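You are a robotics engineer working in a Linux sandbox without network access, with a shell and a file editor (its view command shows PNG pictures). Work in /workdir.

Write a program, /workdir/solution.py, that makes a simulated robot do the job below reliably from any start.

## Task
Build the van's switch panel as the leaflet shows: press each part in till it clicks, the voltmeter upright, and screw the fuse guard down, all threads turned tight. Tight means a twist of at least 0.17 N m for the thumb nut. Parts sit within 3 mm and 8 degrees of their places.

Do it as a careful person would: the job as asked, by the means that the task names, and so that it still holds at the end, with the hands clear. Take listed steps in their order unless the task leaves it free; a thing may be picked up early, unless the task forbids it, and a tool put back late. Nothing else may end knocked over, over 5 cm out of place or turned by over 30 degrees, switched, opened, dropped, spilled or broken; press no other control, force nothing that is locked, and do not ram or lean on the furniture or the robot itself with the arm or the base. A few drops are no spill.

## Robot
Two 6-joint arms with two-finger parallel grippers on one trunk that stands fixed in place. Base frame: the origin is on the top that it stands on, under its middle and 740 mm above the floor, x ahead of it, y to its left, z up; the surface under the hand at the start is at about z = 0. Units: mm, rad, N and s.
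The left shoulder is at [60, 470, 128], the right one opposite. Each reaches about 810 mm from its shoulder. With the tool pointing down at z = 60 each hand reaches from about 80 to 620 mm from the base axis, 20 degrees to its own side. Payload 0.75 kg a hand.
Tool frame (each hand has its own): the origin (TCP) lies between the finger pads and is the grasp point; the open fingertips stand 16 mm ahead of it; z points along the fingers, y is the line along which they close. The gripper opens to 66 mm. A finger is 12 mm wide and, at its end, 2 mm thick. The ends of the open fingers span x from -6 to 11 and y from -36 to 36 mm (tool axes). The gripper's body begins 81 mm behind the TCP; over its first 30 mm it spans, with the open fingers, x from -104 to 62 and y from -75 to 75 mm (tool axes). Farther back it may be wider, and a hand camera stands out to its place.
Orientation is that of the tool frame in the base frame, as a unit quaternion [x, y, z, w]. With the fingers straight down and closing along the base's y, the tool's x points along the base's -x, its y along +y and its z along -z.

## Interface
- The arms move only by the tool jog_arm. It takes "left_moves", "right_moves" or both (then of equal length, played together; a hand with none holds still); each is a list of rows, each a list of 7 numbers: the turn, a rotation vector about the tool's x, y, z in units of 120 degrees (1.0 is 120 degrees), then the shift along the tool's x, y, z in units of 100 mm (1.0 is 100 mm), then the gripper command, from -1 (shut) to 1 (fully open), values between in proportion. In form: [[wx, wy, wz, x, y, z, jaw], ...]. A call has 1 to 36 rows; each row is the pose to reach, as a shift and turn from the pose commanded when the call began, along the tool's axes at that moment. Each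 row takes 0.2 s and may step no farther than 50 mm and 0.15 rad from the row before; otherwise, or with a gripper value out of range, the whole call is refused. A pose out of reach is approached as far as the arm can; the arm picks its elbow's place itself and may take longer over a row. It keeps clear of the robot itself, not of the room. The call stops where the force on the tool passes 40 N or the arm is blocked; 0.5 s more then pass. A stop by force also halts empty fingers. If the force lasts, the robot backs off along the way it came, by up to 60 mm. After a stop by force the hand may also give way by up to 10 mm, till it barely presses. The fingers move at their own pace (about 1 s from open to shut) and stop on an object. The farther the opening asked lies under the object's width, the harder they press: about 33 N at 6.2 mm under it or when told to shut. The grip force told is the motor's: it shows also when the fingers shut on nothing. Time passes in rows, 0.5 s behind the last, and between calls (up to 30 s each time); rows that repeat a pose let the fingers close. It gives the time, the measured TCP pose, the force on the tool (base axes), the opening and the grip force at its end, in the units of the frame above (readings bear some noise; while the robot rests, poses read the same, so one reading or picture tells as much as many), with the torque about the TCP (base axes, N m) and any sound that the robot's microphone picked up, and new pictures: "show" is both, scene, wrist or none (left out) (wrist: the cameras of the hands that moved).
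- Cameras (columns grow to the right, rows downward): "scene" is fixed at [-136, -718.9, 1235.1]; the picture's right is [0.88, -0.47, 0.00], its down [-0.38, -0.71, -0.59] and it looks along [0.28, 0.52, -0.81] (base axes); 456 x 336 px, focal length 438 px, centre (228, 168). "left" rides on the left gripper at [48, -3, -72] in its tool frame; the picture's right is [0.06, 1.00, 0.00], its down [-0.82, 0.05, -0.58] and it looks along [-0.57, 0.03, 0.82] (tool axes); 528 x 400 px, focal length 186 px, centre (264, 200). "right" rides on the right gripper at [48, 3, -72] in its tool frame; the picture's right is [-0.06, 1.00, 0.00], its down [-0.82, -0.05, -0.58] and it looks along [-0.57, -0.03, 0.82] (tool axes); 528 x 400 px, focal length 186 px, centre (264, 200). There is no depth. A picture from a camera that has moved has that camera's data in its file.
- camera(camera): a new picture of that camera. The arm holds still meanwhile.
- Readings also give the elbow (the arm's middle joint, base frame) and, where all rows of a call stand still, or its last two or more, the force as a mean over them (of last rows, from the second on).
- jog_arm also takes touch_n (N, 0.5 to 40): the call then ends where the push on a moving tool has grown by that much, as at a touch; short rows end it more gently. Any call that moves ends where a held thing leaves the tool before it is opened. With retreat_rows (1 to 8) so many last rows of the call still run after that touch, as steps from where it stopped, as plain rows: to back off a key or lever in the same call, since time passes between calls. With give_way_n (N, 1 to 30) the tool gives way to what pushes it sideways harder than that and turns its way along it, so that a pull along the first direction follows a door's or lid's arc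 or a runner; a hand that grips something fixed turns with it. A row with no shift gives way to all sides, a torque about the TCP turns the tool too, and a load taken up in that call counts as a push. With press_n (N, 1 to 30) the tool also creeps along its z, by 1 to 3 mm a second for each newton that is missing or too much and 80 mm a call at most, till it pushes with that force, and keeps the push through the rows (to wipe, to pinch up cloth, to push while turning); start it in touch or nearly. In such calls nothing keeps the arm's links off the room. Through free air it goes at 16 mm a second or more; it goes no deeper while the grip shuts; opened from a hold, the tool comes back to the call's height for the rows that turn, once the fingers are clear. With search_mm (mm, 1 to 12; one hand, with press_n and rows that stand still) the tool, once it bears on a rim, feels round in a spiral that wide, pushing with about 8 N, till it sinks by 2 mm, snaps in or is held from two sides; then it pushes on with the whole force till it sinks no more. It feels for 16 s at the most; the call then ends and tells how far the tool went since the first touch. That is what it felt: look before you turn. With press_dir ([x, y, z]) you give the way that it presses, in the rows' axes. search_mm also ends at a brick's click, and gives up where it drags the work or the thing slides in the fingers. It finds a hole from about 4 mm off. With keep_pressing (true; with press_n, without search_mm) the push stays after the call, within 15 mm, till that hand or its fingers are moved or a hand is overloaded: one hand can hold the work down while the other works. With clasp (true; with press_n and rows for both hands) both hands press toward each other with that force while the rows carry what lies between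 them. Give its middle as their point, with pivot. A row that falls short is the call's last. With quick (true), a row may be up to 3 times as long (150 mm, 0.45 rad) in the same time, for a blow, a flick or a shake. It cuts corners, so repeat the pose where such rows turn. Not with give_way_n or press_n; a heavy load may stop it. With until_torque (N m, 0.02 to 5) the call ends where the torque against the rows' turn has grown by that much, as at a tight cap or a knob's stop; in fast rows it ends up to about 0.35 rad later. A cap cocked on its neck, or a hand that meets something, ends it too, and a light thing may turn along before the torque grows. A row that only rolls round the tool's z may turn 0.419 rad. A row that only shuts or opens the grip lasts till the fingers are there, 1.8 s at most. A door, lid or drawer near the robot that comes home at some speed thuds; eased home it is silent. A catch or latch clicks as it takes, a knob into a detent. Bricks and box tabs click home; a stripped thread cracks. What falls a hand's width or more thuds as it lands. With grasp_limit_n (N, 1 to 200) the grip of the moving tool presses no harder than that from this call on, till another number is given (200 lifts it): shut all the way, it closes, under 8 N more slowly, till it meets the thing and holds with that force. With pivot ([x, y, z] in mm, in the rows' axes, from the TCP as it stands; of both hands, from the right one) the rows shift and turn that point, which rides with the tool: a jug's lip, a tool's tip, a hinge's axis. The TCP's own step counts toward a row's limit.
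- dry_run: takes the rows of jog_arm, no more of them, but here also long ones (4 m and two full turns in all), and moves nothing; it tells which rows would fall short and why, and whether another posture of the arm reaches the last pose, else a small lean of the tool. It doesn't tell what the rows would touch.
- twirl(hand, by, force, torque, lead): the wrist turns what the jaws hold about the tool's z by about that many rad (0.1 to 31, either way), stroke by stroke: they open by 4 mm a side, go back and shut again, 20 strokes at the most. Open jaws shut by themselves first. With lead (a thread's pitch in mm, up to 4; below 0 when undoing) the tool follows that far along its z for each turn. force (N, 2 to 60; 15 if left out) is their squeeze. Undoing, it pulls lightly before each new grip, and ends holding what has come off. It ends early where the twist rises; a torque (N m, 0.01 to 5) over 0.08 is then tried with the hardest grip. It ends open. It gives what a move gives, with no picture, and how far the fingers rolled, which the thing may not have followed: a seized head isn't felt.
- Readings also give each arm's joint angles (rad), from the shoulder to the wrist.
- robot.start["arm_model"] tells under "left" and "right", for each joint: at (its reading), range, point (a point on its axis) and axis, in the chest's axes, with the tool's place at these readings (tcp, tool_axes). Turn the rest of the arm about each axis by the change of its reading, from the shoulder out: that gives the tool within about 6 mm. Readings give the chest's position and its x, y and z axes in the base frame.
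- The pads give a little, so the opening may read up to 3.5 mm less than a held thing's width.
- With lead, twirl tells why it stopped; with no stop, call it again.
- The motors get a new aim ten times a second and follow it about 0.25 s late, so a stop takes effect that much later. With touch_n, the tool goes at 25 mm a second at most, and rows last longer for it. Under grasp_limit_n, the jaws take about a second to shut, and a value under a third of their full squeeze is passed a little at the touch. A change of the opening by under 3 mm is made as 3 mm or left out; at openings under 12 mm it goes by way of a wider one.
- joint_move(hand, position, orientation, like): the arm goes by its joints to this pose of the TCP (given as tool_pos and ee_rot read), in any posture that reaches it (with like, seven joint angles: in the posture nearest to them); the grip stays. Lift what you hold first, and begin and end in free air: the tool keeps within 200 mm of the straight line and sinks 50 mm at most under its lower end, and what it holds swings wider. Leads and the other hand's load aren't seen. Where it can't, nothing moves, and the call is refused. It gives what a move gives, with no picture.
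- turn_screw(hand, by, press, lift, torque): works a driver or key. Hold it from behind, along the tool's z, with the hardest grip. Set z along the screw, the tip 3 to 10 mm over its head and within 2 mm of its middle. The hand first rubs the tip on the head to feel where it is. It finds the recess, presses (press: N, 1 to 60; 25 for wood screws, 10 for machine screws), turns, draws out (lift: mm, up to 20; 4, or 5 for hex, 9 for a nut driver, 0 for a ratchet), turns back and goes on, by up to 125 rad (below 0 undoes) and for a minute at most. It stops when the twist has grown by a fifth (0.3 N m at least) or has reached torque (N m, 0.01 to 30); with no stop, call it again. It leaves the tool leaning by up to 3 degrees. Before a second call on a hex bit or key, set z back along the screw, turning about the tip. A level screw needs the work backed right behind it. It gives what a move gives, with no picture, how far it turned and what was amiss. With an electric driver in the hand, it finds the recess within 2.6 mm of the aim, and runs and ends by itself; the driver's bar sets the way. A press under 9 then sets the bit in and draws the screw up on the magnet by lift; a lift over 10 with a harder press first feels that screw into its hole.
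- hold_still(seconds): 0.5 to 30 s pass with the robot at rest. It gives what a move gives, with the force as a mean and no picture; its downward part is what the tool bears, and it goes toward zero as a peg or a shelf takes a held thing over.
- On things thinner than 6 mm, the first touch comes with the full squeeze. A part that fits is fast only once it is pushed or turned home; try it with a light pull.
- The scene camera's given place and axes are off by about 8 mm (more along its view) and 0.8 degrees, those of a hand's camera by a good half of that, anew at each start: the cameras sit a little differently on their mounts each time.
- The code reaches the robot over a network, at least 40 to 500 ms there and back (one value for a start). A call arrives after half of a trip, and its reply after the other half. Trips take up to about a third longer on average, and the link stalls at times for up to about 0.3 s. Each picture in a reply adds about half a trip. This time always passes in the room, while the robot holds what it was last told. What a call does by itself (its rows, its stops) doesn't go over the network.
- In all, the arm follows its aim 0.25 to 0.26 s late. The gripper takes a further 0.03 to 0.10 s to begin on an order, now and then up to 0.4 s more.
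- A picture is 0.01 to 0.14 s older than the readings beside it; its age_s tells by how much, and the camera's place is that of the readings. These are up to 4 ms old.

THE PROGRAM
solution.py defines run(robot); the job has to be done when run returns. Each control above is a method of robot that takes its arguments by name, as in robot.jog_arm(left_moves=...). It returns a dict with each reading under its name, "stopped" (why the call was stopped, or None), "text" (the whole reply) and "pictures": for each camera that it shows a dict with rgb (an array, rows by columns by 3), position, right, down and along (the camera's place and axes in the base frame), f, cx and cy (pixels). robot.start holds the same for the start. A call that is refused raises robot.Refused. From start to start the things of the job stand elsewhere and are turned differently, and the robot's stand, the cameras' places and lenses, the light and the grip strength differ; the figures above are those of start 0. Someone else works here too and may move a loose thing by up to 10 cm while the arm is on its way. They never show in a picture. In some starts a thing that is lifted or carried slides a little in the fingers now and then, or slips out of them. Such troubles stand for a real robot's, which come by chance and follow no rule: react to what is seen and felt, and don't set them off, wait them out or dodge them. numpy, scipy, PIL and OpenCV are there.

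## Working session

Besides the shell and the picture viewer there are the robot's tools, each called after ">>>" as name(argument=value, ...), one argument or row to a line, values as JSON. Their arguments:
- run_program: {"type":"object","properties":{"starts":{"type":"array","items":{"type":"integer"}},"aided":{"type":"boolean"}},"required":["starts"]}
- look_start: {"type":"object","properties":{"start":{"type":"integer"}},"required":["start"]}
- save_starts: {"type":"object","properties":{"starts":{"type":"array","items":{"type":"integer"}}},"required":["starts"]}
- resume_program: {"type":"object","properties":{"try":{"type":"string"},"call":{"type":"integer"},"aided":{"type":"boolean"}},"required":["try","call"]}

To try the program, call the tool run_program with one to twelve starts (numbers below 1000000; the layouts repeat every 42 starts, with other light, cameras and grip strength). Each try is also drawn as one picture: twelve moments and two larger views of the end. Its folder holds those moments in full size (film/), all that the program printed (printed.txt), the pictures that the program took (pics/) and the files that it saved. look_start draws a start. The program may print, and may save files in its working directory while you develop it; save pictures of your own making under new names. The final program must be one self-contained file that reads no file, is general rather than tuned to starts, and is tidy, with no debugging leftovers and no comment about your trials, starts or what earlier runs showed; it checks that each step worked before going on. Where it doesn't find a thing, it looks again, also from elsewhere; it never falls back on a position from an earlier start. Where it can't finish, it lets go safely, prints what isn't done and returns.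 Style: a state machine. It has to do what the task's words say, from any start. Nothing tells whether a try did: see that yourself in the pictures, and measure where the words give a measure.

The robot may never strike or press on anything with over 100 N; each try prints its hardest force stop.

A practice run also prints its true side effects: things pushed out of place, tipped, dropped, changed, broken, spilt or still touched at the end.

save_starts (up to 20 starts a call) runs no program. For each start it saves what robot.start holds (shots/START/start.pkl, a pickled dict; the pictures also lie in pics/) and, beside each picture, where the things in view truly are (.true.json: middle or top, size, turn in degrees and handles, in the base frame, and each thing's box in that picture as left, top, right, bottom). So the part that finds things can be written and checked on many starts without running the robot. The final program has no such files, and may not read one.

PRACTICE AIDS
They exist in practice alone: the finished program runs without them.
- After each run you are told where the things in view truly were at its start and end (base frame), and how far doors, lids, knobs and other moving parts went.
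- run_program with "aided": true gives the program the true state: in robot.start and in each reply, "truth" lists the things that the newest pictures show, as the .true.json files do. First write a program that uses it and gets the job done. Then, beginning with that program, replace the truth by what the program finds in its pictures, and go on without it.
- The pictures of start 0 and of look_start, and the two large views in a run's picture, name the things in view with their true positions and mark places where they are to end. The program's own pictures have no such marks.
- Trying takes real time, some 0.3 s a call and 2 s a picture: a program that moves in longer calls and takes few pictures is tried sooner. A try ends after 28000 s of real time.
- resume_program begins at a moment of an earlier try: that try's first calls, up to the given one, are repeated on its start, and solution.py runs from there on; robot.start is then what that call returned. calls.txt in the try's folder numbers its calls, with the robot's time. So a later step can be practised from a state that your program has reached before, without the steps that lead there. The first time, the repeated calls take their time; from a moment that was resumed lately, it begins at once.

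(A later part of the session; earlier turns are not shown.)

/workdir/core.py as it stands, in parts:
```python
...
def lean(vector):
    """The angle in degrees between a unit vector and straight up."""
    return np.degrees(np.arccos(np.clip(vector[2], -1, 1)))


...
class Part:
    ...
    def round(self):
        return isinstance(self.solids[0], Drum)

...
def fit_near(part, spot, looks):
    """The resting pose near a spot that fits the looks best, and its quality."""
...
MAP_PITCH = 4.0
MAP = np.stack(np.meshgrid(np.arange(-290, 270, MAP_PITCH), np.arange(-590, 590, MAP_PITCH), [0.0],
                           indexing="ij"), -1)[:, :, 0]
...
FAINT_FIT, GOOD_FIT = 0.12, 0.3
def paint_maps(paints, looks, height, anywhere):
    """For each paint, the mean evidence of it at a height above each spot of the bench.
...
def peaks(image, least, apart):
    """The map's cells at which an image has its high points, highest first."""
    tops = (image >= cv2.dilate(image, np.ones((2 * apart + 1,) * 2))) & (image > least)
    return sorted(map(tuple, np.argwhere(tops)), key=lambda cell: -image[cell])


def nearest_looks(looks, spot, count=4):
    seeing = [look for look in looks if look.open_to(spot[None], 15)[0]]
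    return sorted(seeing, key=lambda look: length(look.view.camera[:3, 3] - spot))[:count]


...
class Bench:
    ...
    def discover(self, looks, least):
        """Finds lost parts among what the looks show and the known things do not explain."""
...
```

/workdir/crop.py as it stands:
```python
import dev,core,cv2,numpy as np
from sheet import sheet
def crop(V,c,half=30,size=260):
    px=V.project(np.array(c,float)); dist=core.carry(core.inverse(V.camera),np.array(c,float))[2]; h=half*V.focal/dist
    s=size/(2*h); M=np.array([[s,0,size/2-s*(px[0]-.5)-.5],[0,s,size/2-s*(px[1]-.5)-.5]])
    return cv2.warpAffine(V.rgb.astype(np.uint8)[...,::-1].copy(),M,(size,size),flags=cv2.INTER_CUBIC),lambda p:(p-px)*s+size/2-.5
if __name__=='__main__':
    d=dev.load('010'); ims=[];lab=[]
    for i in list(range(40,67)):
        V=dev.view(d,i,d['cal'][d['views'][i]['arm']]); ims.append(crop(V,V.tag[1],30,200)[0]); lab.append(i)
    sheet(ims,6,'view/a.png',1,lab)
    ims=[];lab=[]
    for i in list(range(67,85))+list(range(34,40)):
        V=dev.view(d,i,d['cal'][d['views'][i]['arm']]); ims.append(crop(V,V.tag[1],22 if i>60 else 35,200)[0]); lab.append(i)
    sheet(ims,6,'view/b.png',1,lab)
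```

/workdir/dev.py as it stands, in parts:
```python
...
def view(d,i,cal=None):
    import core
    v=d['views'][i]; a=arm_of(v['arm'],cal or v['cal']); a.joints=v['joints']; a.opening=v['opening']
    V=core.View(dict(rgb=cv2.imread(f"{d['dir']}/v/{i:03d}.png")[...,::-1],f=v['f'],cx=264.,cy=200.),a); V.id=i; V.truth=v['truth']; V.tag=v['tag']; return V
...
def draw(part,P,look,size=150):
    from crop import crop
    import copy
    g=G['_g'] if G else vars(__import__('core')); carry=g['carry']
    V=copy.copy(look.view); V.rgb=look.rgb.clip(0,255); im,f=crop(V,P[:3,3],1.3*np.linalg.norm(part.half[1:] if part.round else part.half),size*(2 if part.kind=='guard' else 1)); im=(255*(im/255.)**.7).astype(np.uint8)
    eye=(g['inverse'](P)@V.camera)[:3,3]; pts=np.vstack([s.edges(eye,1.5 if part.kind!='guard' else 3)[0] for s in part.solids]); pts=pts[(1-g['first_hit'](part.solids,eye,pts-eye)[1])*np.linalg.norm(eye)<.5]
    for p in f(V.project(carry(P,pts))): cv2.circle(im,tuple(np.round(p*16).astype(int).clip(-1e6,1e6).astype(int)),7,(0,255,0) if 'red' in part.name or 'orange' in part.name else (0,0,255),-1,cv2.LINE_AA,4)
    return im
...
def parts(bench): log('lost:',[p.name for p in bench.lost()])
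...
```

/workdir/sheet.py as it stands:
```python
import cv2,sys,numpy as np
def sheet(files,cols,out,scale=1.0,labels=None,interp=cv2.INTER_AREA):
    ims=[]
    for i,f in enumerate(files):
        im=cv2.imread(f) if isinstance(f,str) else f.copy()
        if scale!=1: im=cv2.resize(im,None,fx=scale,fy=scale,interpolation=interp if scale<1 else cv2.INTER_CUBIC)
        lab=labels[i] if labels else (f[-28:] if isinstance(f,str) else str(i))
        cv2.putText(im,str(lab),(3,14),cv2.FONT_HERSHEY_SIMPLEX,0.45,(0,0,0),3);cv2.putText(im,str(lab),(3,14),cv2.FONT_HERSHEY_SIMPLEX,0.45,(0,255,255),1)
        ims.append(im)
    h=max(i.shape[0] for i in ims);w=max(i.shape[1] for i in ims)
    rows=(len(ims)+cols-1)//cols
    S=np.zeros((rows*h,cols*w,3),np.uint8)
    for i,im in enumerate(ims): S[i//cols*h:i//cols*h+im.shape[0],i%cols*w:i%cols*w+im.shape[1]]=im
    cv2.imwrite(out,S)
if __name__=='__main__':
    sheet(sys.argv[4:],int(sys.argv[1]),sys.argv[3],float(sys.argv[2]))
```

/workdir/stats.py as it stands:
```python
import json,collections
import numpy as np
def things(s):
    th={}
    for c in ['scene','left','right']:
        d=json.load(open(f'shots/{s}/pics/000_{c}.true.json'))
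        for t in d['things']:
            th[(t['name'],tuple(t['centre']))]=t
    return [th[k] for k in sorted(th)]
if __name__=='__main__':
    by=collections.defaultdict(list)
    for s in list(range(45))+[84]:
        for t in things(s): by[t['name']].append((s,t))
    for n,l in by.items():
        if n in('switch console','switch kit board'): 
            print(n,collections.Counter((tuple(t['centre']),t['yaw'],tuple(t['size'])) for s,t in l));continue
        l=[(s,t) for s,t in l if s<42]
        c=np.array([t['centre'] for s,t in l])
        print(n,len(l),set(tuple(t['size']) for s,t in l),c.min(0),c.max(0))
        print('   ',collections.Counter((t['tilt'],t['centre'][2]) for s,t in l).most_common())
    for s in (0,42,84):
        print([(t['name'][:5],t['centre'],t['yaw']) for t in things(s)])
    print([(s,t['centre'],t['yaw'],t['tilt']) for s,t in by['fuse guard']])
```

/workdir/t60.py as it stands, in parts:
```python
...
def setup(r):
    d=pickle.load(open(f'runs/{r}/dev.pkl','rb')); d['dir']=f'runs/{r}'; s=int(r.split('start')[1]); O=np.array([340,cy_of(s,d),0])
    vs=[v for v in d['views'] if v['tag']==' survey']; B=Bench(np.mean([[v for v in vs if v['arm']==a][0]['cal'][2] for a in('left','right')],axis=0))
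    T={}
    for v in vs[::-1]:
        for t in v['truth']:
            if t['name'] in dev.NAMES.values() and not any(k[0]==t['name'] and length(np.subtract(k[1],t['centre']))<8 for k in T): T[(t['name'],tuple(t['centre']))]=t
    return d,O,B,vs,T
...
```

View /workdir/view/a.png

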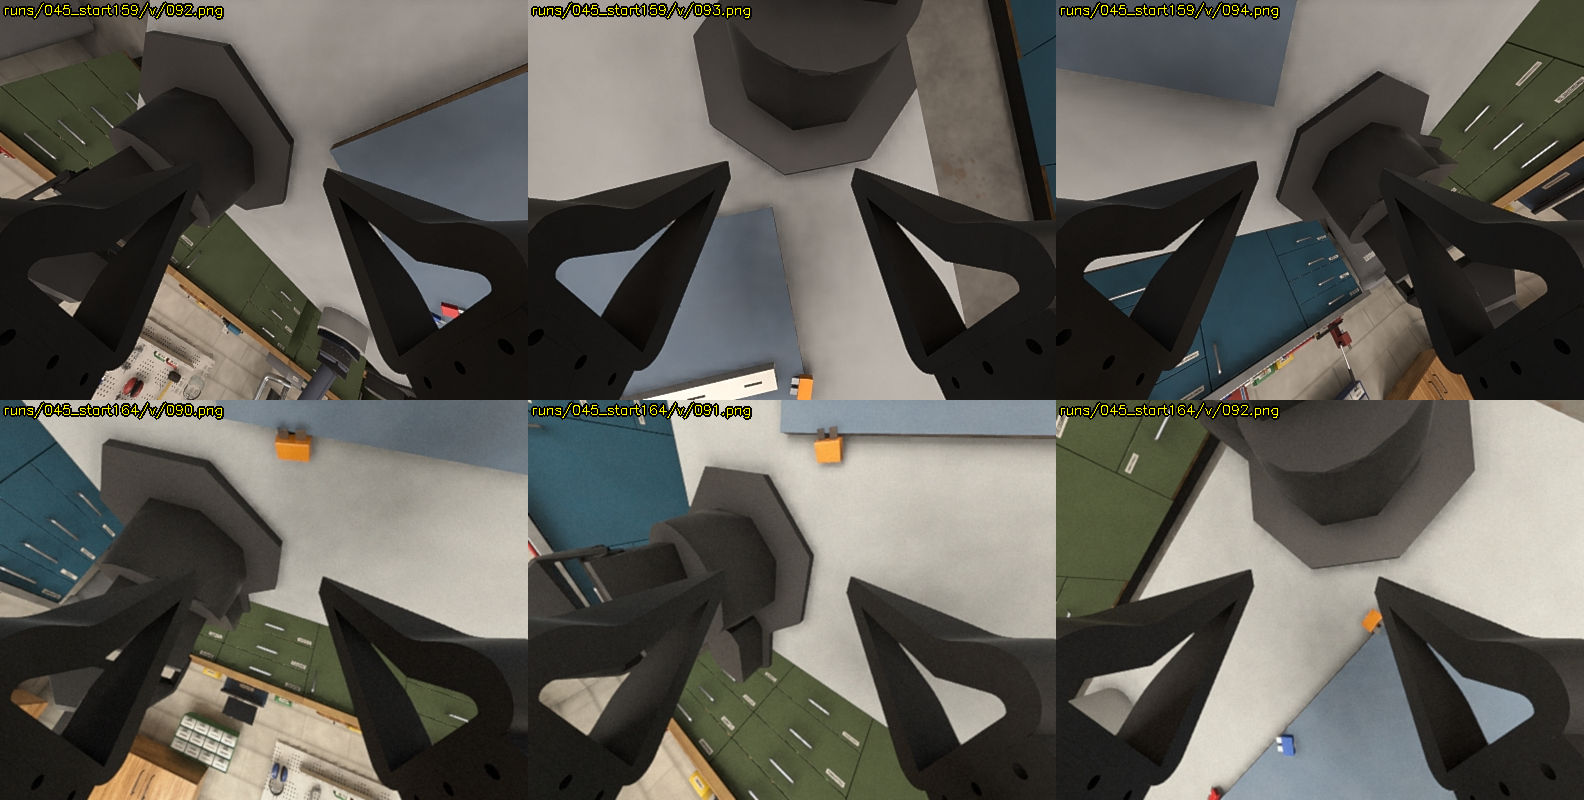

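```bash
cd /workdir && cat > t95.py <<'EOF'
from t60 import *
from sheet import sheet
from crop import crop
ims=[];lab=[]
for r,c in (('045_start159',(121,-232,26)),('045_start164',(-28,-460,16))):
    d,O,B,vs,T=setup(r); c=np.array(c,float)
    looks=B.looks([dev.view(d,v['id']) for v in vs]); V=B.parts[4]
    near=nearest_looks(looks,c); p,q=fit_near(V,c+2,near); print(r,'direct',round(q,2),p[:3,3].round(),lean(p[:3,2]),[l.view.id for l in near])
    for L in near: ims.append(dev.draw(V,p,L,200)); lab.append(L.view.id)
    log=[]; c0=B.candidates
    def cand(p,l): f=c0(p,l); print([(x[1].name[:4],round(x[0],2),x[2][:2,3].round().astype(int).tolist()) for x in f if x[1].name=='voltmeter']) if any(x[1].name=='voltmeter' for x in f) else 0; return f
    B.candidates=cand; B.discover(looks,GOOD_FIT)
    layers=[cv2.GaussianBlur(paint_maps(['black','white'], looks, h, False).max(0).clip(0), (0, 0), 16.7/2/MAP_PITCH) for h in(16.7,33.4)]; M=np.max(layers,axis=0)
    print([(MAP[k][:2].astype(int).tolist(),round(M[k],2)) for k in peaks(M,.12,4)][:16])
    ims.append(cv2.cvtColor(cv2.resize((M*255).clip(0,255).astype(np.uint8)[::-1,::-1],None,fx=1.3,fy=1.3),cv2.COLOR_GRAY2BGR)); lab.append('map')
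sheet(ims,5,'view/a.png',1,lab)
EOF
python3 t95.py
```

```text
045_start159 direct 0.34 [ 121. -232.   26.] 3.4419635865821565 [25, 26, 27, 28]
[('volt', np.float64(0.49), [-134, 5]), ('volt', np.float64(0.36), [28, 377]), ('volt', np.float64(0.35), [-57, 217]), ('volt', np.float64(0.33), [-83, 286]), ('volt', np.float64(0.21), [-92, 405]), ('volt', np.float64(-0.11), [-120, -130])]
[('volt', np.float64(0.34), [121, -232]), ('volt', np.float64(0.33), [-232, -367]), ('volt', np.float64(0.27), [-196, 514]), ('volt', np.float64(0.35), [-194, 455])]
[([-134, 2], np.float64(0.81)), ([26, 374], np.float64(0.76)), ([-58, 214], np.float64(0.7)), ([-82, 290], np.float64(0.66)), ([-86, 402], np.float64(0.65)), ([-122, -130], np.float64(0.52)), ([118, -230], np.float64(0.47)), ([-230, -358], np.float64(0.45)), ([-186, 502], np.float64(0.28)), ([-186, 454], np.float64(0.26)), ([6, -274], np.float64(0.26)), ([54, -370], np.float64(0.25)), ([-186, -482], np.float64(0.25)), ([-234, 394], np.float64(0.22)), ([-186, -454], np.float64(0.21)), ([-186, -402], np.float64(0.19))]
045_start164 direct 0.25 [ -30. -455.   22.] 124.42219434648855 [27, 24, 22, 25]
[('volt', np.float64(0.28), [68, 348]), ('volt', np.float64(0.41), [-22, -320]), ('volt', np.float64(0.3), [-158, 287]), ('volt', np.float64(0.3), [-92, 410]), ('volt', np.float64(0.41), [-30, -461]), ('volt', np.float64(0.13), [-162, -196])]
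[([66, 346], np.float64(0.76)), ([-22, -318], np.float64(0.74)), ([-154, 286], np.float64(0.72)), ([-86, 406], np.float64(0.7)), ([-30, -454], np.float64(0.64)), ([-162, -190], np.float64(0.61)), ([110, 274], np.float64(0.58)), ([-130, -414], np.float64(0.28)), ([-238, -354], np.float64(0.27)), ([-234, 394], np.float64(0.21)), ([58, -346], np.float64(0.17)), ([-182, 498], np.float64(0.16)), ([-186, 450], np.float64(0.16))]
```

View /workdir/view/a.png

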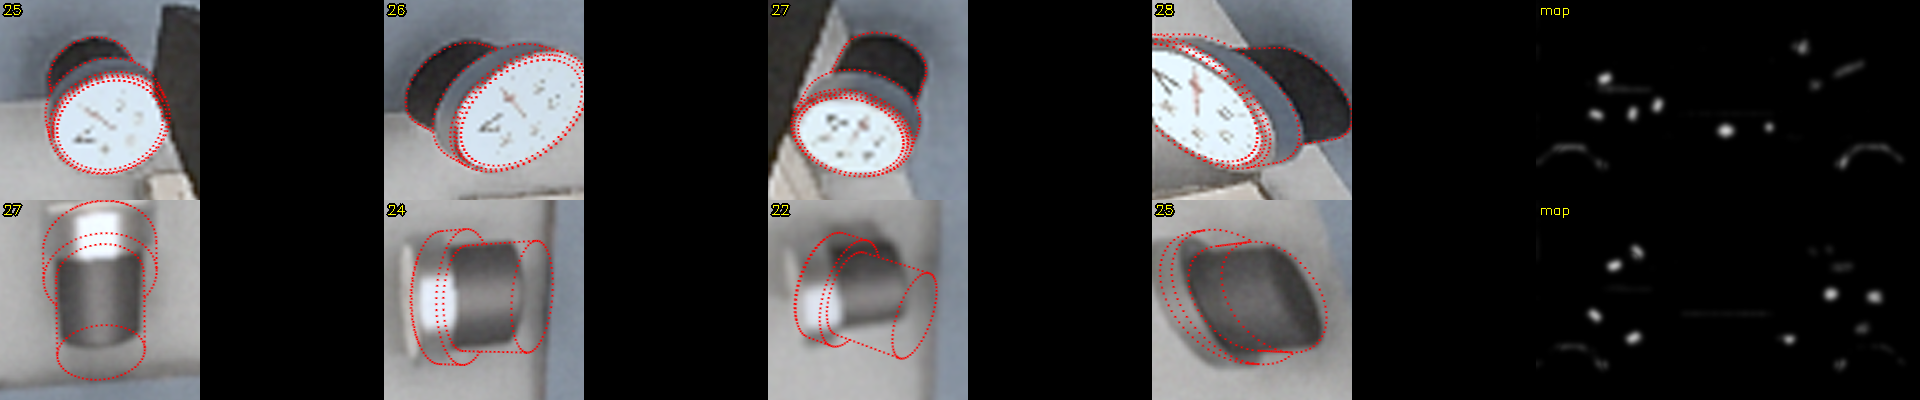

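```bash
cd /workdir && wc -l src/*.py
```

```text
   197 src/a_base.py
   263 src/b_kit.py
    68 src/c_scene.py
   194 src/d_view.py
   473 src/e_find.py
   195 src/e_survey.py
   371 src/f_arm.py
    90 src/g_look.py
   226 src/h_plan.py
   491 src/j_job.py
  2568 total
```

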